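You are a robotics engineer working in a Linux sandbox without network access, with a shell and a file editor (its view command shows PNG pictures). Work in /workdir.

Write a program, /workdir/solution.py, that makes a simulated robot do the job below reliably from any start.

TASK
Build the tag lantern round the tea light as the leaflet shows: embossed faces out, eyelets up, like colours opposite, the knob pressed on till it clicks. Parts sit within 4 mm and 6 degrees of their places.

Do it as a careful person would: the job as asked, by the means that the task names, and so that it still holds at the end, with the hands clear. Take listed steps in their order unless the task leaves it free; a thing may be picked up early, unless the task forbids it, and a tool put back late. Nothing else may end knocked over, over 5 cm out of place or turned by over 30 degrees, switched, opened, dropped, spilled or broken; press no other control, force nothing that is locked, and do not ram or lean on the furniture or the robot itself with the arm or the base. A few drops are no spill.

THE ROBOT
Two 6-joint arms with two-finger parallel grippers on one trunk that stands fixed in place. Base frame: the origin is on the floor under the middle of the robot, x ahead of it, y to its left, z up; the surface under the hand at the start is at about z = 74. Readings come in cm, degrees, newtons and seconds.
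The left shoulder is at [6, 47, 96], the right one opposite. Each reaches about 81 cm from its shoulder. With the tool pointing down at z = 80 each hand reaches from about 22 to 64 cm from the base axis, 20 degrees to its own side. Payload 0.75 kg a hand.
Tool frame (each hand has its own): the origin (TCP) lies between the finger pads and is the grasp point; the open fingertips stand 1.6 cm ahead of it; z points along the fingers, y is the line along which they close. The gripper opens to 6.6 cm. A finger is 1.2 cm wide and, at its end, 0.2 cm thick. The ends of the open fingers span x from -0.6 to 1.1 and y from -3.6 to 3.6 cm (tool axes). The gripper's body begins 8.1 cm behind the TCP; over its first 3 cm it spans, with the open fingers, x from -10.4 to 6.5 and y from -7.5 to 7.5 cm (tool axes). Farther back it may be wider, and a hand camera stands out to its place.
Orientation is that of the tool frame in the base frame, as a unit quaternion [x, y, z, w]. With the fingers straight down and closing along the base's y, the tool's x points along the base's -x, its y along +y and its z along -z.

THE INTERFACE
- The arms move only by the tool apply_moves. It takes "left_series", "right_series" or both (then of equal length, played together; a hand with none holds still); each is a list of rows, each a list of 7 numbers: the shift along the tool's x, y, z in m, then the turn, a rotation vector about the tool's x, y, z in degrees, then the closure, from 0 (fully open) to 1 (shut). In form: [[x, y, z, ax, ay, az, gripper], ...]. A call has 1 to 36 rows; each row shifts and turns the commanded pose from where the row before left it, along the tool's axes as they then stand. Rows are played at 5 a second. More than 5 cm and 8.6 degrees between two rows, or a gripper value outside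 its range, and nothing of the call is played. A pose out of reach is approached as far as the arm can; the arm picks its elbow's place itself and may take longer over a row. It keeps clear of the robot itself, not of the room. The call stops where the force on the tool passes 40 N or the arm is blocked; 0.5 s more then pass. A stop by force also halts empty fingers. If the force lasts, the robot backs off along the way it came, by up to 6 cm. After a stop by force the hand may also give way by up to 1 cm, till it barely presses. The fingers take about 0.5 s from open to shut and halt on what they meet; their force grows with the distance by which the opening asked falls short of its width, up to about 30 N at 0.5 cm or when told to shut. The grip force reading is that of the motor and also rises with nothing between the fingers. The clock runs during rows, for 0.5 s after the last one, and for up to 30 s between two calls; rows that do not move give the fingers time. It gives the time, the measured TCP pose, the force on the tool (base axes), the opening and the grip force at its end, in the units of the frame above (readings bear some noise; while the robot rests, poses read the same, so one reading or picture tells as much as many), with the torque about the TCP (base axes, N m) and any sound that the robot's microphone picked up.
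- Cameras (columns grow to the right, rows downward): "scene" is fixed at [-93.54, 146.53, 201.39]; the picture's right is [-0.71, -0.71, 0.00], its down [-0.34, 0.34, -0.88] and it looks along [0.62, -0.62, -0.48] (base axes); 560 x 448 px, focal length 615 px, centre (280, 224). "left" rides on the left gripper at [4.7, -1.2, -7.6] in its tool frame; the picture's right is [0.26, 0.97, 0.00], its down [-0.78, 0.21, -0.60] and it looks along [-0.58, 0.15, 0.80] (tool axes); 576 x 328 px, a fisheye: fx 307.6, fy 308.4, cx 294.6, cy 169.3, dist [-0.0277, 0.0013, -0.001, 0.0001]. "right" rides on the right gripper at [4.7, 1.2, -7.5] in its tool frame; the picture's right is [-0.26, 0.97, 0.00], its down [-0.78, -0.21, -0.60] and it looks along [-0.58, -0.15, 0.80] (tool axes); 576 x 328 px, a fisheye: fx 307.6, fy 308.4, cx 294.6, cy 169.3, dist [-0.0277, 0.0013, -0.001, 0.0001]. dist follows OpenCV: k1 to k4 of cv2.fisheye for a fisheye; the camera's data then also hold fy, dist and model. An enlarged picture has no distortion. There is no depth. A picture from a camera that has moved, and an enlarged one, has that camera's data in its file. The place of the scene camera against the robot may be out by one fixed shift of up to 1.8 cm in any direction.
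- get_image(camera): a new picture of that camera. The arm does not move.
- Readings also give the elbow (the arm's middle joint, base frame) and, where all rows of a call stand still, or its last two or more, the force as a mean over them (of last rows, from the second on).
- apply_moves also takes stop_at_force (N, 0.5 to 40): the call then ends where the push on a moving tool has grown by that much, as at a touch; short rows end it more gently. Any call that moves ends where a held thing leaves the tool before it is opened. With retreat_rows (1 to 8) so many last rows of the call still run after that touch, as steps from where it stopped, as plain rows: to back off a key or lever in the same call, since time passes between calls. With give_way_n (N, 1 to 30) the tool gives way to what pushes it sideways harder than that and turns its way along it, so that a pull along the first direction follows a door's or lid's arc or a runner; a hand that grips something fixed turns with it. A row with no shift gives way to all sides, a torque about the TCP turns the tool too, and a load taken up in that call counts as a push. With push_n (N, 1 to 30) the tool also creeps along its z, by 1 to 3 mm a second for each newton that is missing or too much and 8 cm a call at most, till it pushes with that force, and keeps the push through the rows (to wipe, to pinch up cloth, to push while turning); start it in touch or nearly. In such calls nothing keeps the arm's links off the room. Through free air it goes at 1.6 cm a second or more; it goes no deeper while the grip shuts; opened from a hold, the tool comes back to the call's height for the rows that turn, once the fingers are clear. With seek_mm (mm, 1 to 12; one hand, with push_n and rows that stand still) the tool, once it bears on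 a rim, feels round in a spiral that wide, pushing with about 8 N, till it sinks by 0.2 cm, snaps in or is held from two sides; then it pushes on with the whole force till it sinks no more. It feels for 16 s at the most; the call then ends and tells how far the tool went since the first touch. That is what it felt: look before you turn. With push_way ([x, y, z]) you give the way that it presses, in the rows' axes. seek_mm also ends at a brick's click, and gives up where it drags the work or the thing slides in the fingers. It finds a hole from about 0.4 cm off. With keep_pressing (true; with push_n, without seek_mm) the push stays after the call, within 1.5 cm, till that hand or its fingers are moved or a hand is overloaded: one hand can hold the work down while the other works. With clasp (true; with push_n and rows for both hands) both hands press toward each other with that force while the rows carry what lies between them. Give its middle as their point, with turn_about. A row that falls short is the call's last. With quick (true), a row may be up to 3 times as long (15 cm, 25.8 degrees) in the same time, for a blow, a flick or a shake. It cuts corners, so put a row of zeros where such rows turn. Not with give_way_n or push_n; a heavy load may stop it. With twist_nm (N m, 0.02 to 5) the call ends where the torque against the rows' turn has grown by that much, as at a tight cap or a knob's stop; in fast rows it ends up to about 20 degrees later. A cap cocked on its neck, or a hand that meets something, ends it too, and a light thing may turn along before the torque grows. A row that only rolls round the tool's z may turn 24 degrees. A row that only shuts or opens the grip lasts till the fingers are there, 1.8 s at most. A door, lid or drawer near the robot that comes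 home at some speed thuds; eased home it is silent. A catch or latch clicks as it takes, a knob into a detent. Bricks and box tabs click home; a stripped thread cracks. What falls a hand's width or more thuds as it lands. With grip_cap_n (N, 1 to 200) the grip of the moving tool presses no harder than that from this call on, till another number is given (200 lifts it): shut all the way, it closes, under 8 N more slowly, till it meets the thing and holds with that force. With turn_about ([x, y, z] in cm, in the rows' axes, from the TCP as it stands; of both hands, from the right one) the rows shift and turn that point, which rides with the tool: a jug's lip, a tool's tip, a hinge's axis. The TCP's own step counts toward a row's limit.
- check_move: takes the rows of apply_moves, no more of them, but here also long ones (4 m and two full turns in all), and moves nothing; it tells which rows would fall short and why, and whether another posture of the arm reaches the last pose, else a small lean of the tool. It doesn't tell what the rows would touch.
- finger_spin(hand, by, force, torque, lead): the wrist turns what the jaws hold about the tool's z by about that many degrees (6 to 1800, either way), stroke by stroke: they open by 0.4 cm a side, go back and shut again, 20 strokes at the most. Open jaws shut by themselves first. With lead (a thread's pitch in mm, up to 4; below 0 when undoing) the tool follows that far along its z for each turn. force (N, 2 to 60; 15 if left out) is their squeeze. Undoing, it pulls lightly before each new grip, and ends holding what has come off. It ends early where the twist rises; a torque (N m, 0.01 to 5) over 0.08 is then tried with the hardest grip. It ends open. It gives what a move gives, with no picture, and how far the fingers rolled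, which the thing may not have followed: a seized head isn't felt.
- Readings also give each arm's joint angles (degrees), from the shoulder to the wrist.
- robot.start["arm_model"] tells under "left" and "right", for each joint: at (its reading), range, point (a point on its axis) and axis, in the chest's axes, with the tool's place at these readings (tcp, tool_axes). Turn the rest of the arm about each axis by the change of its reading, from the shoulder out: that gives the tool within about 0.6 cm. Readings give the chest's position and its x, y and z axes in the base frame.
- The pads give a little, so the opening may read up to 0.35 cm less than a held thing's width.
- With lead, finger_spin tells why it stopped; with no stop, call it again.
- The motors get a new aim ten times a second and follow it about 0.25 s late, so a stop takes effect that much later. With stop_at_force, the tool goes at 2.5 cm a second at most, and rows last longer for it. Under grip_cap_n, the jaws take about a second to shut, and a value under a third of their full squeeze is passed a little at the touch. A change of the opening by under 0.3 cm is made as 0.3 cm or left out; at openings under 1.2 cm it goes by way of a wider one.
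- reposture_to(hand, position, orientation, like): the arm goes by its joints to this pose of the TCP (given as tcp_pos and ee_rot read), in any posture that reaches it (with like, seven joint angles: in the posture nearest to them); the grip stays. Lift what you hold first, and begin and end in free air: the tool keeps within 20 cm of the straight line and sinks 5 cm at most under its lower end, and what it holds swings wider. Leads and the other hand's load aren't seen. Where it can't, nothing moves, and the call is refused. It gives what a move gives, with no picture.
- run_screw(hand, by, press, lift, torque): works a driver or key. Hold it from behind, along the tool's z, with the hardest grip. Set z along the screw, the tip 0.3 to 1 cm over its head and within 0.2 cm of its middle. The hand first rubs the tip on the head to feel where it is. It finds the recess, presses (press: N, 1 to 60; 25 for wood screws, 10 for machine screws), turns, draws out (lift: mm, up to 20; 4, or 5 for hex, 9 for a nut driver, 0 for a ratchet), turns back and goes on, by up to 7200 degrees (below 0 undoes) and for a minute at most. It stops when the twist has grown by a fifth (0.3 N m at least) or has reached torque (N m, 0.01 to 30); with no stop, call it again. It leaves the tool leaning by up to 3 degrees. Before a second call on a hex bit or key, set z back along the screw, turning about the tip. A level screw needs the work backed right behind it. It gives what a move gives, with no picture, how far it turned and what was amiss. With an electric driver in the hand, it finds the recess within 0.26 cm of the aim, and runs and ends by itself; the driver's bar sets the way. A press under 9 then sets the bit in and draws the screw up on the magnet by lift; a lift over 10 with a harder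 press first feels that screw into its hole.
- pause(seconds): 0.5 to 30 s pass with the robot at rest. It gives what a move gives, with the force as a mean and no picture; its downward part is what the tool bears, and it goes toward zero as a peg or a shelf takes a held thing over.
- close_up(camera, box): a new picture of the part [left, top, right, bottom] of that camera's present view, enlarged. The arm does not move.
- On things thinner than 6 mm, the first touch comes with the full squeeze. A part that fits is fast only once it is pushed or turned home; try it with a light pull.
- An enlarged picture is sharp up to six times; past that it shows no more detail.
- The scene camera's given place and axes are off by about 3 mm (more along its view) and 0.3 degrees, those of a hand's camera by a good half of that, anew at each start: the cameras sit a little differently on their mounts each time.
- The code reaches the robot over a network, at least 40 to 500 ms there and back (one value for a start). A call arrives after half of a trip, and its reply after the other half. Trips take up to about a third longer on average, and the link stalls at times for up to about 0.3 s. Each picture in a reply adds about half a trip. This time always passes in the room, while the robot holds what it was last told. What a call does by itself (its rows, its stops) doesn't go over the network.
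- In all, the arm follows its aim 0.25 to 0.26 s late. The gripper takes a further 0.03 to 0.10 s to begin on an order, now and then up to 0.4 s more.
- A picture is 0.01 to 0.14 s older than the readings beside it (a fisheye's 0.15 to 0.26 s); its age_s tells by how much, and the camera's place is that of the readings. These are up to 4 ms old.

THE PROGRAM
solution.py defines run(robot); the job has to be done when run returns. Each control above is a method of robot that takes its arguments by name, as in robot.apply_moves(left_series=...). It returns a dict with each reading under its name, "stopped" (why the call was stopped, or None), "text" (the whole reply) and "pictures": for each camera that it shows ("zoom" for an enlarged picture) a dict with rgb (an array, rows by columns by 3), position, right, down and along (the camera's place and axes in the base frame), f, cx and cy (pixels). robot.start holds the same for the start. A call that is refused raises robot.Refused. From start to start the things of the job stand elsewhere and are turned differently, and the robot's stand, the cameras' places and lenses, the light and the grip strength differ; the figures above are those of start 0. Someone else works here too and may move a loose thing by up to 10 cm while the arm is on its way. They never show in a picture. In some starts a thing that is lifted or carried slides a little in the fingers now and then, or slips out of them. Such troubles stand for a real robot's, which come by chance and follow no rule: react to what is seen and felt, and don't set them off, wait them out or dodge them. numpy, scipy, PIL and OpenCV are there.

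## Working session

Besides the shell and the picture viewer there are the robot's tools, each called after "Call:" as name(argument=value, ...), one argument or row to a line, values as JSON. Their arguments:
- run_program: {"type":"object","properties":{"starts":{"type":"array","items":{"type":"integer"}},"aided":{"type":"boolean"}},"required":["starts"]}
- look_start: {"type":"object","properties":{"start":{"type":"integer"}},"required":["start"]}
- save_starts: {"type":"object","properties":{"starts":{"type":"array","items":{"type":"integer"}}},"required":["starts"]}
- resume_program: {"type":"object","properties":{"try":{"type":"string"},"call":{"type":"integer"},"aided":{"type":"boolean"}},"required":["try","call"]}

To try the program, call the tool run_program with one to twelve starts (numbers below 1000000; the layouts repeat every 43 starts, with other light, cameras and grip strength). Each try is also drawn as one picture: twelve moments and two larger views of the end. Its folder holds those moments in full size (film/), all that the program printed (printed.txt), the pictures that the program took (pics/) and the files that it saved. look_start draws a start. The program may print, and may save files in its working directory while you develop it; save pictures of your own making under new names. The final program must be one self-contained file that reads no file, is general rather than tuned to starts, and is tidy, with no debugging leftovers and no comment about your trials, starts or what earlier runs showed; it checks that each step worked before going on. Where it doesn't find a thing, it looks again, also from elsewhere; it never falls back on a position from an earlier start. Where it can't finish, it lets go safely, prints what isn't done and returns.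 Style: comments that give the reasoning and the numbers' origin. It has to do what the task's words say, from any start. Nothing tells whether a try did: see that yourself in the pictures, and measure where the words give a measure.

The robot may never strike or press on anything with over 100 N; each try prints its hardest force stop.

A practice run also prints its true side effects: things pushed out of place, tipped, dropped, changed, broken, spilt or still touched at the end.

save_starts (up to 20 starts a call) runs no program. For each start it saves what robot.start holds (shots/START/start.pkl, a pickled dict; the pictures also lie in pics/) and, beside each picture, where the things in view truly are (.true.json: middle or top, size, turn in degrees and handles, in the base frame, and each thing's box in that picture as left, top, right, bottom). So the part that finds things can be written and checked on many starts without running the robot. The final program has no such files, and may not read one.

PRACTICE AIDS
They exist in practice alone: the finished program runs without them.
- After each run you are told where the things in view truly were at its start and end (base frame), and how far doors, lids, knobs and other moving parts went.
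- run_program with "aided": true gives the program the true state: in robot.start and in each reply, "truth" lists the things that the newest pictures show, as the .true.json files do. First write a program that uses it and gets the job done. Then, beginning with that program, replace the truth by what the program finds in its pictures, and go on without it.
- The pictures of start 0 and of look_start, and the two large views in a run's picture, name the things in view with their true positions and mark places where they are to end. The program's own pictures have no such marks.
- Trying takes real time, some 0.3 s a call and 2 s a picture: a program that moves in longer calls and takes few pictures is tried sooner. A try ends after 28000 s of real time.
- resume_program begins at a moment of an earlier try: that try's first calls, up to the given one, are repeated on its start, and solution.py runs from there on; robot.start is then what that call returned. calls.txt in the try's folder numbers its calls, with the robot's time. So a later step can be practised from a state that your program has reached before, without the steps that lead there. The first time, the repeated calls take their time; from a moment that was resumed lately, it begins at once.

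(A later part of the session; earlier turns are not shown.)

View /workdir/j.png

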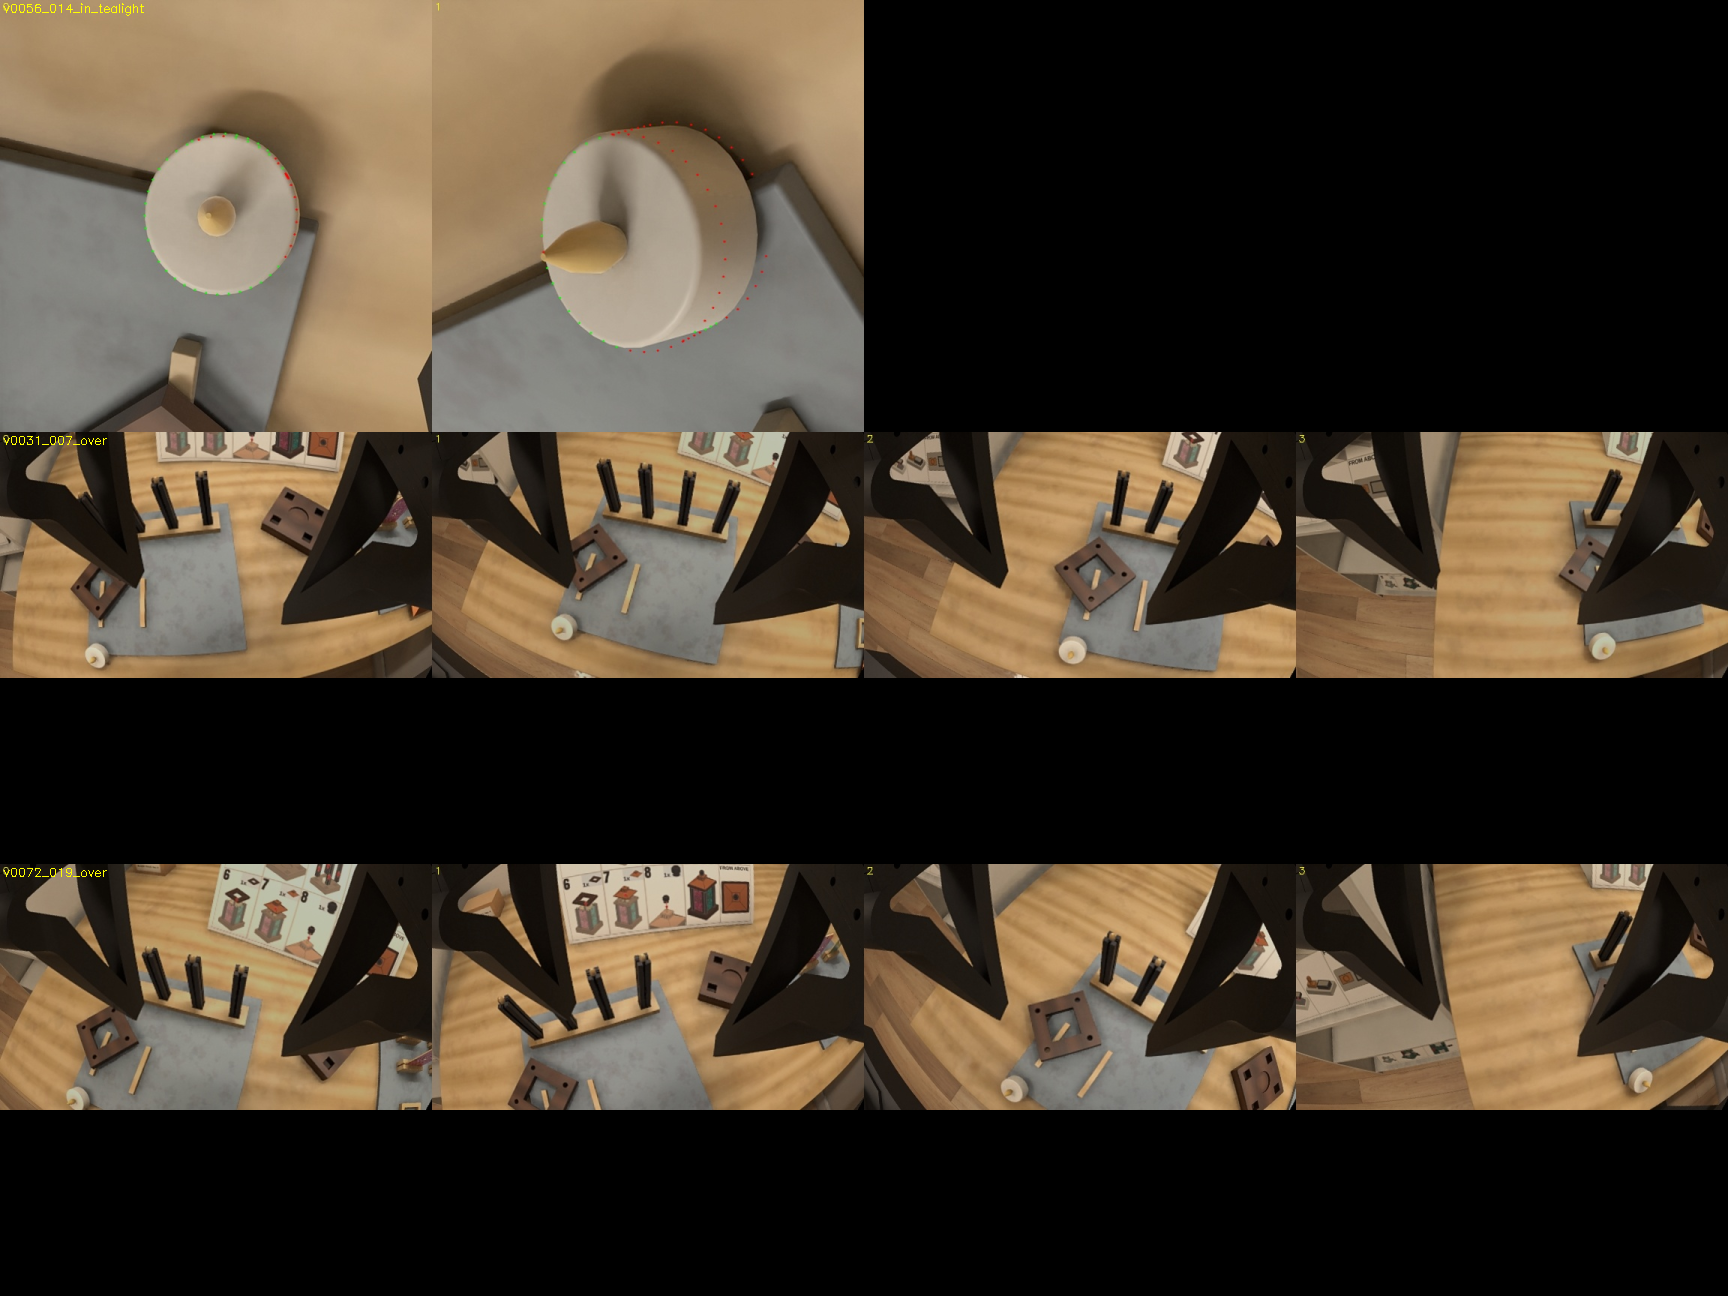

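```bash
cd /workdir && cat src/p55_survey.py
```

```text
# ======================================================================================
# The survey: the arms' offsets, and where the parts lie.
# ======================================================================================

GRID_STEP = 0.5
GRID = np.stack(np.meshgrid(np.arange(24, 68, GRID_STEP), np.arange(-62, 54, GRID_STEP), indexing="ij"), -1)


def around(place, radius):
    return np.linalg.norm(GRID - place[:2], axis=-1) < radius


def patches(views, test, width, heights, known=()):
    """A map of the table: how much each place looks like a patch of that colour and width."""
    total, count = np.zeros((2, GRID[..., 0].size))
    for view, z in itertools.product(views, heights):
        points = np.c_[GRID.reshape(-1, 2), np.full(len(total), z)]
        seen = view.sees(points, known)
        if seen.any():
            total[seen] += test(view.colours(view.project(points[seen])))
            count[seen] += 1
    share = (total / (count + 0.3 * len(heights))).reshape(GRID.shape[:2])
    inner, outer = (cv2.blur(share, (2 * int(size / GRID_STEP / 2) + 1,) * 2) for size in (0.8 * width, width + 5))
    return inner - outer


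def peaks(score, count, least=0.05):
    """The best places on a map, 4 cm or more apart."""
    score, found = score.copy(), []
    while len(found) < count and score.max() > least:
        found.append(GRID[np.unravel_index(score.argmax(), score.shape)])
        score[around(found[-1], 4)] = 0
    return found


def board_pose(score, places):
    """The pose of a board that puts all its places on high spots of a map."""
    best = -np.inf, None
    for yaw in range(-30, 31, 2):
        steps = np.round(np.array(places) @ turn([0, 0, yaw])[:2, :2].T / GRID_STEP).astype(int)
        total = sum(np.roll(np.sqrt(score.clip(0)), -step, (0, 1)) for step in steps)
        if total.max() > best[0]:
            best = total.max(), upright([*GRID[np.unravel_index(total.argmax(), total.shape)], BOARD_Z], yaw)
    return best[1]


def axis_turns(tilts, apart):
    """Turns that tilt the z axis by these angles, in directions about `apart` degrees from each other."""
    return [turn(tilt * heading(way)) for tilt in tilts
            for way in np.linspace(0, 360, max(1, round(360 * np.sin(tilt * RAD) / apart)), endpoint=False)]


# How a loose part shows from afar (colour, width, height), and how it may lie: the height of its
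# origin over the ground and the doubt of that, the turns to try and the doubt of the tilt round each.
Look = collections.namedtuple("Look", "test width height origin depth turns tilt")
QUARTER = [turn([0, 0, yaw]) for yaw in range(0, 90, 15)]
LOOKS = {FOOT: Look(is_dark_wood, 10, 76.0, FOOT_HEIGHT, 1.2, QUARTER, 3),
         FRAME: Look(is_dark_wood, 9, 76.3, 0.7, 0.6, QUARTER, 6),
         ROOF: Look(is_red_copper, 8, 76.5, 1.3, 0.6, QUARTER, 7),
         TEA_LIGHT: Look(is_pale, 3.8, 76.0, 0.2, 0.4, axis_turns((0, 20), 20), 7),
         KNOB: Look(is_jet, 2, 75.6, 1.05, 0.25, axis_turns(range(0, 181, 30), 30), 10)}
ENOUGH_SUPPORT = 0.55


class Survey(Cell):
    def __init__(self, robot):
        super().__init__(robot)
        self.foot, self.tea_light = Body(np.eye(4), FOOT, name="foot"), Body(np.eye(4), TEA_LIGHT, name="tea light")
        self.frame, self.roof = Body(np.eye(4), FRAME, name="frame"), Body(np.eye(4), ROOF, name="roof")
        self.knob = Body(np.eye(4), KNOB, name="knob")
        self.posts, self.tags = [], []

    def survey(self):
        # Until the parts are known, the hands keep above all that may stand on the table, and off the shelf.
        unknown = Body(np.eye(4), make_blocks(((25, 70), (-55, 45), (70, 90)), ((63, 90), (-30, 30), (70, 102)),
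                                              ((51, 100), (51, 110), (60, 112))))
        self.furniture.append(unknown)
        self.find_mount(self.left)
        self.find_mount(self.right)
        self.calibrate()
        left, right = self.overlook(self.left), self.overlook(self.right)
        self.posts = self.find_board(self.left, left, POST_BOARD, POST_PLACES, {POST: is_jet})
        self.tags = self.find_board(self.right, right, TAG_BOARD, TAG_PLACES, {PINK_TAG: is_pink, TEAL_TAG: is_teal})
        # From the tag board's middle, the table begins 20 cm nearer. The leaflet begins 15 cm or more farther
        # and leans back by 29 degrees; the shelf begins 11 cm farther and 89 cm to the left.
        x, y, _ = self.tags[0].parent.at
        leaflet = np.vstack([box_corners((x + front, x + 45), (-60, 30), (z,)) for front, z in ((15, 74), (29.5, 101))])
        shelf = make_blocks(((x + 10.5, 100), (y + 88, 110), (60, 112)))
        self.furniture += [Body(np.eye(4), Shape().solid(leaflet, edges=False)), Body(np.eye(4), shelf)]
        self.furniture.remove(unknown)
        self.table_front = x - 19
        self.open_table = (GRID[..., 0] > self.table_front) & ((GRID[..., 0] < x + 16) | (GRID[..., 1] > 30))
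        self.find(self.left, self.frame, left)
        self.find(self.left, self.tea_light, left)
        self.find(self.right, self.roof, right)

    def park(self, arm):
        side = np.sign(arm.shoulder[1])
        self.travel(arm, tool([32, 40 * side, 105], -20 * side))

    def find_mount(self, arm):
        """A hand's camera may sit 6 mm off its given place, which is more than some grips are deep.
        Its own fingertips show by how much; if their background is poor, it looks again elsewhere."""
        fingers = Body(np.eye(4), make_fingertips(arm.reading("opening")))
        for _ in range(2):
            view = self.picture(arm)
            view.blockers, view.camera = [], Body(arm.mount, doubt=(0.15, 0.15, 0.3, 0.17, 0.17, 0.17))
            if Fit([view], [fingers], [view.camera]).run().support()[0] > 0.7:
                arm.mount = view.camera.T
                return arm.refresh()
            self.park(arm)

    def calibrate(self):
        """Each joint truly stands some degrees off its reading. Both hands look at the foot from
        three sides; the offsets are those under which it is one foot, lying flat on the table."""
        for _ in range(3):
            sightings = []
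            for arm in (self.left, self.right):
                arm.offsets, arm.doubt = np.zeros(6), RAW_DOUBT
            for arm in (self.left, self.right):
                self.park(self.other(arm))
                for slant, swing in ((35, 0), (50, 25), (40, -25)):
                    self.sight_foot(arm, slant, swing, bool(sightings))
                    sightings.append((arm, arm.joints(), inverse(self.foot.T) @ arm.hand.world))
                    misfit = self.solve_offsets(sightings)
            # If the foot was moved meanwhile, the sightings don't agree.
            if misfit < 4:
                self.left.doubt = self.right.doubt = HAND_DOUBT
                self.things.append(self.foot)
                return
        raise Trouble("the arms' offsets could not be measured")

    def sight_foot(self, arm, slant, swing, known):
        """Lays the foot on a picture, with the hand taken to be where it is believed. A finger or the
        picture's edge may cut it off, so the likeliest patch gets a second look that is aimed at it."""
        look = LOOKS[FOOT]
        for spot in [self.foot.at[:2]] * known + [(46, -3), (37, -3), (55, -3), (42, 8), (42, -14)]:
            with contextlib.suppress(Trouble):  # a spot may be out of this arm's sight
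                for _ in range(2):
                    points = np.r_[spot, look.height] + square_stack((6, 0))
                    azimuth = bearing(spot - arm.shoulder[:2]) + swing
                    self.travel(arm, self.viewpoint(arm, points, 30, slant, [azimuth]), 3)
                    score = patches([self.overview(arm)], look.test, look.width, [look.height])
                    places = peaks(score * (np.abs(GRID[..., 1]) < 22), 2)
                    for place in places:
                        # The foot's edges all show, 0.9 of them or so. From a patch whose middle is 3 cm
                        # off, half of them may fit; the search is then made again from there.
                        share, view = self.examine(arm, self.foot, place)
                        if share > 0.75 or self.try_turns([view], self.foot, self.foot.at) > 0.75:
                            return
                    if not places:
                        break
                    spot = places[0]
        raise Lost(self.foot)

    def solve_offsets(self, sightings):
        """Fits the offsets and the foot's place; returns the largest misfit, in units of the usual one."""
        def foot_at(x):
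            return upright([x[12], x[13], TABLE_Z + FOOT_HEIGHT], x[14])

        def misfits(x):
            found = []
            for arm, joints, from_foot in sightings:
                hand = arm.kinematics.forward(joints + (x[:6] if arm is self.left else x[6:12]))
                quarter = 90 * np.round((yaw_of(hand @ inverse(from_foot)) - x[14]) / 90)
                found.append(difference(hand, foot_at(x) @ upright((0, 0, 0), quarter) @ from_foot))
            return np.r_[(np.array(found) / [0.2, 0.2, 0.3, 0.3, 0.3, 0.3]).ravel(), x[:12] / 4]

        guess = np.r_[self.left.offsets, self.right.offsets, self.foot.at[:2], yaw_of(self.foot.T)]
        fit = least_squares(misfits, guess)
        self.left.offsets, self.right.offsets, self.foot.T = fit.x[:6], fit.x[6:12], foot_at(fit.x)
        return np.abs(fit.fun).max()

    def overview(self, arm):
        """The camera's whole view; the hands count as a little larger than they are, lest they pass for parts."""
        view = self.picture(arm)
        own = Body(arm.hand.T, make_hand(round(arm.reading("opening"), 1), 0.3))
        view.blockers = [own] + [Body(T, shape) for shape, T in self.other(arm).bodies()]
        return view

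    def overlook(self, arm, again=0):
        """Four views of the arm's half of the table, of which the fingers hide much; `again`, from other places."""
        side, views = np.sign(arm.shoulder[1]), []
        self.park(self.other(arm))
        places = ((8, -20), (15, 0), (27, 0), (41, -15)), ((8, 0), (12, -35), (22, 20), (46, -30))
        for y, swing in places[again % 2]:
            with contextlib.suppress(Trouble):  # the other views may do
                self.travel(arm, tool((34 + 6 * again, y * side, 101), swing * side, -12 + 8 * again * (y < 16)), 3)
                views.append(self.overview(arm))
        return views

    def find_board(self, arm, views, shape, places, kinds):
        """Finds a board by the four parts that stand on it, and returns those."""
        for again in range(1, 4):
            maps = {kind: patches(views, test, 2, (78, 80.5, 83)) for kind, test in kinds.items()}
            guess = board_pose(sum(maps.values()), places)
            board = Body(guess, shape, doubt=(0.7, 0.7, 0.02, 0.05, 0.05, 3), name="board")
            parts = []
            for x, y in places:
                near = around(apply(board.T, [x, y, 0]), 1.5)
                kind = max(maps, key=lambda kind: maps[kind][near].sum())
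                parts.append(Body(upright((x, y, 0), 180), kind, board, name="post" if kind is POST else "tag"))
            self.things += [board] + parts
            points = np.vstack([apply(part.world, part.shape.corners) for part in parts])
            self.park(self.other(arm))
            self.travel(arm, self.viewpoint(arm, points, 34, 45, [yaw_of(board.T)]), 3)
            fit = Fit([self.picture(arm, points, 2)], parts, [board]).search().run()
            if min(fit.support(part)[0] for part in parts) > 0.25:
                return parts
            del self.things[-5:]
            views = self.overlook(arm, again % 3)
        raise Trouble(f"the {parts[0].name}s are nowhere to be seen")

    def ground(self, place):
        """The height of the table or board at a place."""
        boards = [body for body in self.things if body.name == "board"]
        on_board = any(np.abs(apply(inverse(board.T), [*place[:2], 0])[:2]).max() < 13 for board in boards)
        return BOARD_Z if on_board else TABLE_Z

    def examine(self, arm, part, place):
        """Lays a part, turned every way it may lie, on an enlarged picture of a place."""
        look = LOOKS[part.shape]
        half = 0.6 * look.width
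        view = self.picture(arm, np.r_[place, look.height] + square_stack((half, -1), (half, 2)), 1.5)
        part.parent = None
        return self.try_turns([view], part, [*place, self.ground(place) + look.origin]), view

    def try_turns(self, views, part, at):
        look = LOOKS[part.shape]
        part.doubt = np.array([0.7, 0.7, look.depth, look.tilt, look.tilt, 6])
        return best_of(part, [pose(at, R) for R in look.turns],
                       lambda: Fit(views, [part], [part]).search().search(0.4).polish((5, 3)).merit(10, 40))

    def find(self, arm, part, views=None):
        """Finds a loose part: first its colour from afar, then its edges from two sides."""
        if part.name in ("post", "tag") and self.look_again(arm, part):
            return self.things.append(part)
        if part.shape not in LOOKS:
            raise Trouble(f"the {part.name} no longer stands, and can't be picked up lying flat")
        look, other = LOOKS[part.shape], self.other(arm)
        hope = 1.0 * (self.open_table & ~around(self.foot.at, 6))
        for arm, again in ((arm, 0), (arm, 1), (other, 0), (arm, 2), (other, 1)):
            score = patches(views or self.overlook(arm, again), look.test, look.width, [look.height], self.things)
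            views = None
            for place in peaks(score * hope, 3):
                with contextlib.suppress(Trouble):  # a place may be out of this arm's sight
                    if self.inspect(arm, part, place):
                        return self.things.append(part)
                hope[around(place, 3)] *= 0.4  # so that others get their turn
        raise Trouble(f"the {part.name} is nowhere to be seen")

    def forget(self, part):
        self.things = [body for body in self.things if body is not part]
        part.attach(None)

    def look_again(self, arm, part):
        """Whether a part shows, from some two sides, about where it was thought to stand."""
        points, believed = outline(part), part.T
        sight = [(body.shape, body.world) for body in self.things]
        self.park(self.other(arm))
        for swings in ((40, -40), (10, -65), (65, -10)):
            views = []
            for azimuth in bearing(part.at - arm.shoulder) + np.array(swings):
                self.travel(arm, self.viewpoint(arm, points, 28, 50, [azimuth], [(part.shape, part.world)], sight))
                views.append(self.picture(arm, points, 1.5))
            part.doubt = np.array([0.7, 0.7, 0.7, 3, 3, 4])
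            Fit(views, [part], [part]).run()
            fit = Fit(views, [part], [part] + [view.camera.parent for view in views]).search(0.3).polish()
            if fit.support()[0] > 0.8 * ENOUGH_SUPPORT:
                return True
            part.T = believed
        return False

    def inspect(self, arm, part, place):
        look = LOOKS[part.shape]
        points = np.r_[place, look.height] + square_stack((0.4 * look.width, 0))
        radial = bearing(points[0] - arm.shoulder)
        sight = [(body.shape, body.world) for body in self.things if body is not part]
        self.park(self.other(arm))
        # The part may reach 7 cm above the table, and so may others that are yet to be found.
        low = [(make_blocks(((20, 70), (-62, 50), (70, 81))), np.eye(4))]
        distance = 15 + look.width
        self.travel(arm, self.viewpoint(arm, points, distance, 35, [radial + 25], low, sight), 3)
        share, first = self.examine(arm, part, place)
        if share < 0.8 * ENOUGH_SUPPORT:
            return False
        self.travel(arm, self.viewpoint(arm, points, distance, 55, [radial - 25], low, sight), 3)
        second = self.picture(arm, apply(part.world, part.shape.corners), 1.5)
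        Fit([second], [part], [arm.hand]).search(1.5).search(0.4)
        self.try_turns([first, second], part, part.at)
        fit = Fit([first, second], [part], [part, first.camera.parent, arm.hand]).search(0.3).polish()
        return fit.support()[0] > ENOUGH_SUPPORT
```

```bash
cd /workdir && cat src/p30_vision.py
```

```text
# ======================================================================================
# Vision: poses are found by laying the shapes' edges on the edges in the pictures.
# ======================================================================================

class Body:
    """A frame with an uncertain pose against its parent (the base if there is none).

    `doubt` is the spread of that pose along and about its own axes."""

    def __init__(self, T, shape=None, parent=None, doubt=(0,) * 6, name=""):
        self.T, self.shape, self.parent, self.name = T, shape, parent, name
        self.doubt = np.array(doubt, float)

    @property
    def world(self):
        return self.T if self.parent is None else self.parent.world @ self.T

    @property
    def at(self):
        return self.world[:3, 3]

    @property
    def middle(self):
        return apply(self.world, (self.shape.low + self.shape.high) / 2)

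    def attach(self, parent):
        """Changes the parent and leaves the body where it is."""
        self.T, self.parent = self.world if parent is None else inverse(parent.world) @ self.world, parent

    def rides_on(self, other):
        return self is other or (self.parent is not None and self.parent.rides_on(other))


def put(bodies, poses):
    for body, T in zip(bodies, poses):
        body.T = T


def best_of(body, starts, attempt):
    """Makes an attempt at fitting a body from each start; keeps the pose that it rates best, and tells that rating."""
    tries = []
    for start in starts:
        body.T = start
        tries.append((attempt(), body.T))
    rating, body.T = max(tries, key=lambda tried: tried[0])
    return rating


class View:
    """A picture, the camera that took it, and the bodies that may stand in its way."""

    def __init__(self, picture, camera, blockers=(), gain=1.0):
        self.lens = {key: value for key, value in picture.items() if key != "rgb"}
        self.rgb = picture["rgb"].astype(np.float32) * np.float32(gain)
        self.soft = cv2.GaussianBlur(self.rgb, (0, 0), 0.9)
        self.camera, self.blockers = camera, list(blockers)
        self.size = np.array(self.rgb.shape[1::-1])

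    def project(self, points):
        return project(self.lens, apply(inverse(self.camera.world), points))

    def sees(self, points, bodies=(), border=3):
        eye = self.camera.world
        pixels = self.project(points)
        seen = ((pixels > border) & (pixels < self.size - border)).all(1) & ((points - eye[:3, 3]) @ eye[:3, 2] > 1)
        blockers = [(body.shape, body.world) for body in dict.fromkeys([*bodies, *self.blockers])]
        seen[seen] = in_sight(eye[:3, 3], points[seen], blockers)
        return seen

    def colours(self, pixels):
        grid = (np.asarray(pixels) - 0.5).astype(np.float32)
        flat = grid.reshape(len(grid), -1, 2)
        taken = cv2.remap(self.soft, flat[..., 0], flat[..., 1], cv2.INTER_LINEAR, borderMode=cv2.BORDER_REPLICATE)
        return taken.reshape(grid.shape[:-1] + (3,))


def in_sight(eye, points, blockers):
    """Which of the points the eye sees past the blockers, given as (shape, pose)."""
    seen = np.ones(len(points), bool)
    for shape, T in blockers:
        back = inverse(T)
        seen[seen] = ~shape.hides(apply(back, eye), apply(back, points[seen]))
    return seen


def project(lens, points):
    """Pixels of points that are given in the camera's axes."""
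    if "dist" in lens:
        radius = np.maximum(np.linalg.norm(points[..., :2], axis=-1), 1e-9)
        angle = np.arctan2(radius, points[..., 2])
        bend = sum(k * np.minimum(angle, 1.6) ** (2 * i + 2) for i, k in enumerate(lens["dist"]))
        scale = angle * (1 + bend) / radius
    else:
        scale = 1 / np.maximum(points[..., 2], 1e-3)
    return points[..., :2] * scale[..., None] * [lens["f"], lens.get("fy", lens["f"])] + [lens["cx"], lens["cy"]]


class Edges:
    """The edge samples of one body that one view shows, and how they move with the free poses."""

    def __init__(self, view, body, others, free, most=260):
        T, eye = body.world, view.camera.at
        rows = body.shape.samples
        sight = unit(apply(inverse(T), eye) - rows[:, :3])
        facing = np.c_[(sight * rows[:, 6:9]).sum(1), (sight * rows[:, 9:12]).sum(1)]
        smooth, inner, _, sided = rows[:, 12:].T > 0
        outline = facing.min(1) < 0
        keep = np.where(sided, facing[:, 0], facing.max(1)) > 0
        keep &= (outline | ~smooth) & (np.abs((sight * rows[:, 3:6]).sum(1)) < 0.995)
        keep[keep] = view.sees(apply(T, rows[keep, :3]), others)
        index = np.flatnonzero(keep)
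        if len(index) > most:
            index = index[np.linspace(0, len(index) - 1, most).astype(int)]
        rows = rows[index]
        self.view, self.body, self.count = view, body, len(index)
        self.outer = ((outline | sided) & ~inner)[index]
        self.colour = rows[:, 14].astype(int)
        self.mirrors = (sided & (facing[:, 0] < 0.35))[index]  # a glossy face, seen at a grazing angle
        self.points = points = apply(T, rows[:, :3])
        self.pixels = view.project(points)
        slope = np.stack([view.project(points + 0.01 * axis) - self.pixels for axis in np.eye(3)], -1) / 0.01
        self.tangent = unit(np.einsum("nij,nj->ni", slope, rows[:, 3:6] @ T[:3, :3].T))
        normal = self.tangent[:, ::-1] * [1, -1]
        pull = np.einsum("ni,nij->nj", normal, slope)
        away = (rows[:, 6:9] * ~sided[index, None] + rows[:, 9:12]) @ T[:3, :3].T
        outward = np.where((pull * away).sum(1) < 0, -1, 1)[:, None]
        self.normal, pull = normal * outward, pull * outward
        self.swell = np.linalg.norm(pull, axis=1) * self.outer  # pixels for each cm that the outline grows
        columns = []
        for node in free:
            W = node.world
            sign = int(body.rides_on(node)) - int(view.camera.rides_on(node))
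            columns += [sign * pull @ W[:3, :3], sign * RAD * np.cross(points - W[:3, 3], pull) @ W[:3, :3]]
        self.jacobian = np.hstack(columns) if columns else np.zeros((self.count, 0))

    def scan(self, reach):
        """Edge strength (0 to 1) and colour gradient at each pixel step across the samples."""
        steps = np.arange(-reach - 3, reach + 4)
        across = self.pixels[:, None] + steps[None, :, None] * self.normal[:, None]
        # Averaging along the edge calms the camera's grain and the parts' textures.
        rgb = sum(self.view.colours(across + k * self.tangent[:, None]) for k in (-4, -2, 0, 2, 4)) / 5
        gradient = np.linalg.norm(rgb[:, 4:-2] - rgb[:, 2:-4], axis=-1)
        # A step counts in proportion to the brightness there, so dark parts get their due.
        contrast = gradient / (rgb[:, 3:-3].mean(-1) + 25)
        strength = contrast ** 2 / (contrast ** 2 + 0.11 ** 2)
        own = np.choose(self.colour[:, None], [test(rgb) for test in self.body.shape.colours])
        own = np.maximum(own, 0.8 * self.mirrors[:, None])
        inside, outside = own[:, :-6], own[:, 6:]
        fits = np.where(self.outer[:, None], inside * (1 - 0.35 * outside), 0.3 + 0.7 * np.maximum(inside, outside))
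        return strength * fits, gradient


class Fit:
    """Moves the free bodies, within their doubt, until the targets' edges lie on the pictures'."""

    def __init__(self, views, targets, free):
        self.views, self.targets, self.free = views, targets, free
        self.start = [node.T for node in free]
        self.spread = np.maximum(np.concatenate([node.doubt for node in free]), 1e-4)
        self.random = np.random.default_rng(0)

    def edges(self):
        found = [Edges(view, body, self.targets, self.free) for view in self.views for body in self.targets]
        return [edges for edges in found if edges.count]

    def offset(self):
        """How far the free bodies have gone from their starts, in units of their doubt."""
        gone = [inverse(start) @ node.T for start, node in zip(self.start, self.free)]
        return np.concatenate([np.r_[T[:3, 3], turn_of(T)] for T in gone]) / self.spread

    def move(self, step):
        for node, six in zip(self.free, (step * self.spread).reshape(-1, 6)):
            node.T = node.T @ twist(six)

    def search(self, scale=1.0):
        """A random search that narrows round by round; edges are blurred to match its width."""
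        groups = self.edges()
        if not groups:
            return self
        J = np.vstack([edges.jacobian for edges in groups]) * self.spread
        reach = int(np.clip(2.8 * scale * np.percentile(np.linalg.norm(J, axis=1), 85), 6, 110))
        strength = np.vstack([edges.scan(reach)[0] for edges in groups]).astype(np.float32)
        rows, gone = np.arange(len(J))[None] * strength.shape[1], self.offset()
        # The few samples that alone tell of some direction count more than the many that say the same.
        weight = np.sqrt((J @ np.linalg.inv(J.T @ J + 4 * np.eye(len(gone))) * J).sum(1) + 1e-9)
        weight = (weight / weight.sum()).astype(np.float32)
        tries = self.random.normal(size=(1500, len(gone))) * scale * 1.2
        tries[0] = 0
        blur = reach / 9
        while True:
            table = cv2.dilate(strength, np.ones((1, 2 * int(blur / 2) + 1), np.uint8))
            table = cv2.GaussianBlur(table, (2 * int(2 * blur) + 1, 1), blur * 0.7)
            table -= 0.6 * cv2.blur(table, (2 * int(4 * blur) + 1, 1))  # busy texture is no edge
            table[:, [0, -1]] = 0
            moved = tries.astype(np.float32) @ J.T.astype(np.float32)
            taken = table.ravel()[rows + np.clip(moved + (reach + 0.5), 0, 2 * reach).astype(np.int32)]
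            worth = taken @ weight - 0.0015 * ((tries + gone) ** 2).sum(1)
            best = tries[np.argsort(-worth)[:40]]
            if blur < 1.3:
                break
            # New tries scatter round the best ones by about the blur, in every direction that shows.
            scatter = np.linalg.inv(J.T @ J / len(J) / (0.6 * blur) ** 2 + np.eye(len(gone)) / (0.5 * scale) ** 2)
            noise = self.random.normal(size=(760, len(gone))) @ np.linalg.cholesky(scatter).T
            tries = np.vstack([best, best[(self.random.random(760) ** 2 * 40).astype(int)] + noise])
            blur *= 0.68
        self.move(best[0])
        return self

    def polish(self, reaches=(6, 4, 3)):
        """Robust least squares on the nearest strong edge of each sample."""
        for reach in reaches:
            groups = self.edges()
            if not groups:
                break
            J = np.vstack([edges.jacobian for edges in groups]) * self.spread
            # Blur makes a part look some 0.2 mm larger or smaller; on a small one that would pass for distance.
            J = np.c_[J, np.vstack([0.02 * np.outer(edges.swell, [edges.body is body for body in self.targets])
                                    for edges in groups])]
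            miss, weight = (np.concatenate(part) for part in zip(*(nearest_edge(edges, reach) for edges in groups)))
            step, gone = np.zeros(J.shape[1]), np.r_[self.offset(), np.zeros(len(self.targets))]
            for _ in range(5):
                # Neighbouring samples err alike, so each counts as if it were good to 2 pixels only.
                w = weight / (1 + ((miss - J @ step) / (0.25 * reach)) ** 2) / 2.0 ** 2
                information = J.T @ (J * w[:, None]) + np.eye(len(step))
                step = np.linalg.solve(information, J.T @ (w * miss) - gone)
            self.move(step[:len(self.spread)])
        return self

    def run(self):
        return self.search(1.0).search(0.3).polish()

    def support(self, body=None):
        """The share of the samples in sight that lie on an edge, and how many are in sight."""
        groups = [edges for edges in self.edges() if body in (None, edges.body)]
        if not groups:
            return 0.0, 0
        miss, weight = (np.concatenate(part) for part in zip(*(nearest_edge(edges, 3) for edges in groups)))
        return float(np.mean(ramp(weight, 0.1, 0.4) * (np.abs(miss) < 1.6))), len(miss)

    def merit(self, few, enough):
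        """That share, marked down when less than `enough` samples are in sight: `few` may fit by chance."""
        share, count = self.support()
        return share * ramp(count, few, enough)


def nearest_edge(edges, reach):
    """For each sample: how many pixels outward the best edge lies, and how strong it is."""
    strength, gradient = edges.scan(reach + 1)
    before, here, after = gradient[:, :-2], gradient[:, 1:-1], gradient[:, 2:]
    steps = np.arange(-reach, reach + 1)
    worth = strength[:, 1:-1] * ((here >= before) & (here > after)) * np.exp(-0.5 * (steps / reach) ** 2)
    row, best = np.arange(len(worth)), worth.argmax(1)
    a, b, c = before[row, best], here[row, best], after[row, best]
    return steps[best] + np.clip(0.5 * (a - c) / np.minimum(a - 2 * b + c, -1e-6), -0.5, 0.5), worth[row, best]
```

```bash
cd /workdir && ls -d */ | head -50; ls tries 2>/dev/null | tail -15; cat dev/dev.py
```

```text
dev/
pics/
runs/
shots/
src/
src_026/
src_031/
src_033/
src_035/
src_037/
src_040/
src_042/
start0/
"""instrumentation for the src program"""
from load import *
import load, io, traceback, os
LOG=open('log.txt','w'); CALLS=open('moves.txt','w'); NC=[0]; T0=time.time(); TRUTH={}; NSAVE=[0]; SAVE=[True]
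def log(*a): print('%4d %4.0fs'%(NC[0],time.time()-T0),*a,file=LOG,flush=True)
def save(name,ims,cols=None,sc=1.):
    if not SAVE[0]: return
    NSAVE[0]+=1; sheet(ims,cols or min(len(ims),4),sc,out='v%04d_%03d_%s.jpg'%(NC[0],NSAVE[0],name.replace(' ','')))
_call=Link.call
def call(self,control,**kw):
    NC[0]+=1; r=_call(self,control,**kw)
    for t in r.get('truth') or []:
        L=TRUTH.setdefault(t['name'],[]); L[:]=[u for u in L if ('post' in t['name'] or 'tag' in t['name']) and 'board' not in t['name'] and np.linalg.norm(np.subtract(u['centre'],t['centre']))>2]+[t]
    if 'time_s' in r:
        side='left' if 'left_series' in kw else 'right'
        print(NC[0],control,side,len(kw.get(side+'_series',[])),{k:v for k,v in kw.items() if 'series' not in k},'t',r['time_s'],r[side+'_tcp_pos'],'q',r[side+'_joint angles'],'F',r[side+'_contact_force'],'op',r[side+'_opening'],'STOP '+str(r['stopped']) if r['stopped'] else '',[l for l in r['text'].split('\n') if not l.startswith(('time_s','left_','right_','chest','truth','left joints allow','right joints allow'))],file=CALLS,flush=True)
    return r
Link.call=call
MID={'foot':-1.1,'tea light':1.8,'frame':.5,'roof':1.575,'knob':0,'post':6.7,'tag':5.4}
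def err(part):
    key={'post':'grooved','tag':'pierced','roof':'copper'}.get(part.name,part.name); c=apply(part.world,[0,0,MID[part.name]])
    ts=[t for n,L in TRUTH.items() if key in n for t in L]
    s='%s at %s yaw %.0f tilt %.1f'%(part.name,c,yaw_of(part.world),tilt_of(part.world))
    if not ts: return s
    t=min(ts,key=lambda t:np.linalg.norm(c-t['centre']))
    return s+' | err %s yaw %.0f true tilt %s'%(c-t['centre'],wrap(yaw_of(part.world)-t['yaw'],90),t['tilt'])
def after(cls,name):
    def deco(g):
        f=getattr(cls,name)
        def w(self,*a,**k):
            r=f(self,*a,**k); g(self,r,*a,**k); return r
        setattr(cls,name,w)
    return deco
LAST=[None]
@after(Fit,'polish')
def _(self,r,*a,**k): LAST[0]=self
def show(name,F=None,sc=1.):
    F=F or LAST[0]; save(name,[overlay(v,F.targets) for v in F.views],sc=sc)
@after(Survey,'examine')
def _(self,r,arm,part,place,*a): log('  examine',part.name,place,'share %.2f'%r[0]); save('ex_'+part.name,[overlay(r[1],[part])])
@after(Survey,'solve_offsets')
def _(self,r,s):
    if len(s)==6: log('offsets',self.left.offsets,self.right.offsets,'misfit %.1f'%r,err(self.foot))
@after(Survey,'inspect')
def _(self,r,arm,part,place): log('inspect',r,np.array(LAST[0].support()),err(part)); show('in_'+part.name)
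@after(Survey,'find_board')
def _(self,r,*a): log('board',[round(LAST[0].support(p)[0],2) for p in r],err(r[0]),err(r[-1])); show('board')
@after(Survey,'overlook')
def _(self,r,*a): save('over',[v.rgb[::-1,::-1,::-1].clip(0,255).astype('u1') for v in r])
SEAT=[None]
def before(cls,name):
    def deco(g):
        f=getattr(cls,name)
        def w(self,*a,**k):
            g(self,*a,**k); return f(self,*a,**k)
        setattr(cls,name,w)
    return deco
def grip_text(G):
    z=G[:3,2]; return 'lean %.0f toward %.0f x %s'%(np.arccos(np.clip(-z[2],-1,1))/RAD,bearing(z),G[:3,0])
@after(Hands,'plan')
def _(self,r,arm,part,*a):
    if r is None: log('plan NONE',part.name); dump(f'fail_{NC[0]}_plan',self); return
    log('plan',arm.side,part.name,'pick',grip_text(part.world@r[0]),'seat',grip_text(r[2]@r[0]),r[2][:3,3],'tilt',round(tilt_of(r[2])),'q',*[q.round() for q in (arm.posture(part.world@r[0]),arm.posture(r[2]@r[0])) if q is not None])
@before(Builder,'recover')
def _(self,part,trouble):
    log('!! RECOVER',part.name,repr(trouble),[f'{f.name}:{f.lineno}' for f in traceback.extract_tb(trouble.__traceback__) if f.name!='w'])
    checkpoint(self,'rec%d'%NC[0])
    if isinstance(trouble,Lost): log('   support',np.array(LAST[0].support())); show('lost')
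@after(Arm,'bear_down')
def _(self,r,j,d): log('  bear %.1f'%d,difference(self.pose(),self.pose(j)),'F',self.reading('contact_force'),self.reading('ft_torque'),r['stopped'] or '',[l for l in r['text'].split('\n') if 'heard' in l])
@after(Hands,'take')
def _(self,r,arm,part,*a): log('took',np.array(LAST[0].support()),'open',arm.reading('opening'),'F',arm.reading('contact_force'),err(part))
@before(Arm,'settle')
def _(self,T,within=0,*a,**k):
    if within==.1: show('take'); log('  at grip',np.array(LAST[0].support()),err(LAST[0].targets[0]))
@after(Arm,'settle')
def _(self,r,T,within=0,tries=0,point=(0,0,0)): log('  settled',(apply(self.pose(),point)-apply(T,point))*10,'mm')
@before(Builder,'insert')
def _(self,arm,joint,seat,base): SEAT[0]=(seat,base,joint,arm.held)
def rel(self):
    seat,base,joint,part=SEAT[0]; e=inverse(self.aim(seat,base))@part.world
    return 'rel %s %s'%(e[:3,3]-[0,0,joint.depth],turn_of(e).round(1))
@after(Hands,'measure')
def _(self,F,arm,base,*a,**k):
    log('  measure',rel(self),*(['grooves',np.array([apply(inverse(arm.held.world)@p.world,(POST_LENGTH-1)*UP)[:2] for p in base]).round(2).tolist()] if arm.held.name=='tag' else []),'own/side',*['%.2f/%d'%Fit(vs,[arm.held],[arm.pads]).support() for vs in ([v for v in F.views if v.camera is arm.camera],[v for v in F.views if v.camera is not arm.camera])],'sup',[round(F.support(b)[0],2) for b in F.targets],'pads',arm.pads.T[:3,3],turn_of(arm.pads.T).round(1),'tops',[(apply(b.T,POST_LENGTH*UP)[:2]-PITCH*np.sign(b.T[:2,3])).round(2).tolist() for b in base if b.shape is POST]); show('m_'+arm.held.name,F)
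@after(Arm,'line')
def _(self,r,*poses,**k):
    if k.get('free',True)==False: log('  touchy line miss',difference(self.pose(),poses[-1]),'F',self.reading('contact_force'))
@after(Builder,'confirm')
def _(self,r,arm,part,seat):
    e=inverse(seat.world)@part.world; log('confirm',r,e[:3,3],turn_of(e).round(1),np.array(LAST[0].support(part)),err(part)); show('c_'+part.name)
@after(Hands,'line_up')
def _(self,r,arm,goal,points,within):
    grip=arm.pads.T@arm.held.T; m=points.mean(0); z=apply(goal,m)[2]; pt=apply(grip,m)
    log('  lined up',((apply(inverse(goal)@arm.pose(arm.dipped(arm.joints(),pt,z))@grip,points)-points)[:,:2]*10).round(1).tolist(),rel(self))
@after(Hands,'dip')
def _(self,r,arm,d): log('  dipped',rel(self),'F',arm.reading('contact_force'))
@after(Hands,'side_views')
def _(self,r,*a): log('  side %.2f'%LAST[0].support()[0],err(self.foot))
KD=[]
@after(Arm,'play')
def _(self,r,*a,**k):
    q=self.joints(); c=self.kinematics.solve(self.command,q)
    if c is None or r['stopped']: return
    T,P,A=self.kinematics.chain(q); F=np.array(self.reading('contact_force')); M=np.array(self.reading('ft_torque'))
    KD.append(np.r_[self.side=='left',c-q,np.cross(A,(T[:3,3]-P)/100)@F+A@M])
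    if len(KD)%20==0: np.save('kd.npy',KD)
@after(Builder,'find_lantern')
def _(self,r,arm): log('foot',np.array(LAST[0].support()),err(self.foot))
@after(Builder,'building_place')
def _(self,r,*a): log('place',bool(a),r[:2,3],round(yaw_of(r)),r is self.foot.T)
@after(Builder,'fit')
def _(self,r,arm,part,*a): checkpoint(self,'%02d'%len(self.built))
SHAPES={k:v for k,v in vars(load).items() if isinstance(v,Shape)}
class P(pickle.Pickler):
    def persistent_id(self,o):
        if isinstance(o,Link): return 'link'
        if isinstance(o,Shape):
            for k,v in SHAPES.items():
                if v is o: return k
def checkpoint(cell,name):
    with open(f'cp_{name}.pkl','wb') as f: P(f).dump((NC[0],cell))
    log('== checkpoint',name)
def dump(name,cell,*extra):
    with open(f'{name}.pkl','wb') as f: P(f).dump(({k:v for k,v in cell.link.readings.items() if k not in('pictures','truth')},cell,extra))
def offline(path):
    class R: start={}
    link=Link(R)
    class U(pickle.Unpickler):
        def persistent_load(self,k): return link if k=='link' else SHAPES[k]
    link.readings,cell,extra=U(open(path,'rb')).load(); return cell,extra
def dump_on_trouble(cls,name):
    f=getattr(cls,name)
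    def w(self,*a,**k):
        try: return f(self,*a,**k)
        except Trouble as t:
            log('!!',name,t)
            try: dump(f'fail_{NC[0]}_{name}',self,[list(x) if hasattr(x,'__next__') else x for x in a],k)
            except Exception as e: log('no dump',e)
            raise
    setattr(cls,name,w)
for n in ('travel','viewpoint'): dump_on_trouble(Cell,n)
def restore(robot,path):
    link=Link(robot)
    class U(pickle.Unpickler):
        def persistent_load(self,k): return link if k=='link' else SHAPES[k]
    NC[0],cell=U(open(path,'rb')).load(); return cell

@after(Survey,'find_mount')
def _(self,r,arm): log('mount',arm.side,np.array(LAST[0].support()),(inverse(LAST[0].start[0])@arm.mount)[:3,3])
@after(Hands,'find_in_hand')
def _(self,r,arm):
    F=Fit(LAST[0].views,[arm.held],[arm.pads,self.other(arm).hand]); F.search(2).run(); log('in hand',np.array(F.support()),arm.pads.T[:3,3],turn_of(arm.pads.T).round(1),err(arm.held)); show('inhand',F)
@after(Survey,'look_again')
def _(self,r,arm,part): log('look again',r,np.array(LAST[0].support()),err(part)); show('again')
@after(Hands,'set_down')
def _(self,r,arm,seat): log('set down',err(arm.held),'F',arm.reading('contact_force'))
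@after(Builder,'right_post')
def _(self,r,arm,post): log('righted',arm.side,err(post))
_cp=Builder.check_post
def check_post(self,post,views):
    s=Fit(views,[post],[post]).support(); last=LAST[0]
    try: _cp(self,post,views)
    finally:
        if s[0]<.6: log('  check post',np.array(s),(post.T-self.seats[post])[:3,3],round(tilt_of(post.T),1))
Builder.check_post=check_post
```

```bash
cd /workdir && cat src/p15_colours.py; grep -n "TEA_LIGHT" -r src | head -20; sed -n '/def make_tea/,/^$/p' src/p20_shapes.py
```

```text
# ======================================================================================
# Colours. Each test takes pixels (R, G, B) and tells from 0 to 1 how well they fit.
# ======================================================================================

def ramp(value, none, full):
    return np.clip((value - none) / (full - none), 0, 1)


def white_balance(rgb, gain):
    """The gains that bring the lit table top to the colour for which these tests are made; in a picture
    with little of it, the gains so far. Whatever a camera's cast, the table is the yellowest large area."""
    pixels = rgb.reshape(-1, 3)[::7] + 1.0
    tints, enough = pixels[:, 1:] / pixels[:, :1], int(0.15 * len(pixels))
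    may_be = (pixels[:, 0] > 60) & (tints[:, 0] > 0.6) & (tints[:, 1] < 0.9)  # neither dark, copper nor grey
    yellowest = np.argsort(np.where(may_be, tints[:, 1], np.inf))[:enough]
    wood = pixels[may_be & (np.abs(tints - np.median(tints[yellowest], axis=0)) < 0.14).all(1)]
    if len(wood) < enough:
        return gain
    low, high = np.percentile(wood[:, 0], [50, 90])
    return np.array([187, 146, 96]) / np.median(wood[(wood[:, 0] >= low) & (wood[:, 0] <= high)], axis=0)


def is_black(rgb):
    return ramp(rgb.max(-1), 95, 60)


def is_walnut(rgb):
    return ramp(rgb[..., 0], 170, 140) * ramp(rgb[..., 0] - rgb[..., 2], -4, 4)


def is_pink(rgb):
    red = rgb[..., 0] + 8
    return ramp(rgb[..., 1] / red, 0.66, 0.54) * ramp((rgb[..., 2] - rgb[..., 1]) / red, -0.10, -0.02)


def is_teal(rgb):
    return ramp((rgb[..., 1] - rgb[..., 0]) / (rgb[..., 1] + 12), 0.04, 0.2)


def is_copper(rgb):
    red = rgb[..., 0] + 4
    return np.maximum(ramp(rgb[..., 1] / red, 0.64, 0.54) * ramp((rgb[..., 1] - rgb[..., 2]) / red, 0.02, 0.08),
                      0.7 * ramp(red, 215, 245))


def is_white(rgb):
    """In the shade, white takes on the table's brown."""
    return (0.35 + 0.65 * ramp(rgb[..., 2] / (rgb[..., 0] + 4), 0.55, 0.68)) * ramp(rgb[..., 1], 50, 80)


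def is_card(rgb):
    red = rgb[..., 0] + 4
    return (ramp(rgb[..., 1] / red, 0.55, 0.65) * ramp(rgb[..., 1] / red, 0.98, 0.9)
            * ramp(rgb[..., 2] / red, 0.82, 0.72) * ramp(red, 45, 75))


# The tests above only tell an edge's inside from its outside. These must pick a part out of the whole table.

def is_dark_wood(rgb):
    red = rgb[..., 0] + 2
    return ramp(red, 160, 135) * ramp(red, 30, 45) * ramp(np.abs(rgb[..., 1] / red - 0.77), 0.19, 0.12)


def is_red_copper(rgb):
    red = rgb[..., 0] + 2
    return ramp(rgb[..., 1] / red, 0.64, 0.56) * ramp((rgb[..., 1] - rgb[..., 2]) / red, 0.06, 0.12)


def is_pale(rgb):
    """Whatever the light's tint, white has much more blue in it than the table (96) or the boards."""
    return ramp(rgb[..., 2], 100, 220)


def is_jet(rgb):
    return ramp(rgb.max(-1), 80, 52)
src/p70_build.py:14:    TEA_LIGHT: Joint(tea_light_grips, circle(1.9, 0, sides=4), RECESS_DEPTH, 0.33, 60, (0.05, 0.05, 0.02, 0.3, 0.3, 0)),
src/p70_build.py:26:    TEA_LIGHT: [(0.3, 0.15, 10), (-0.18, 0.15, 10), (-0.2, -0.1, 10), (-0.45, -0.1, 2), (-0.7, 0, 0)],
src/p70_build.py:481:        askew = max(tilt_of(miss) * (not is_tag), abs(yaw_of(miss)) * (part.shape not in (TEA_LIGHT, KNOB)))
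src/p20_shapes.py:247:FOOT, POST, TEA_LIGHT, FRAME, ROOF = make_foot(), make_post(), make_tea_light(), make_frame(), make_roof()
src/p60_job.py:75:           POST: (post_grips, {0: 0}), TEA_LIGHT: (tea_light_grips, {0: 0}),
src/p55_survey.py:62:         TEA_LIGHT: Look(is_pale, 3.8, 76.0, 0.2, 0.4, axis_turns((0, 20), 20), 7),
src/p55_survey.py:70:        self.foot, self.tea_light = Body(np.eye(4), FOOT, name="foot"), Body(np.eye(4), TEA_LIGHT, name="tea light")
def make_tea_light():
    """Origin: the middle of the underside."""
    shape = Shape(is_white).solid(round_stack((1.9, 0), (1.9, 1.65), sides=40))
    return shape.solid(round_stack((0.3, 1.65), (0.42, 2.3), (0.05, 3.6), sides=8), edges=False)
```

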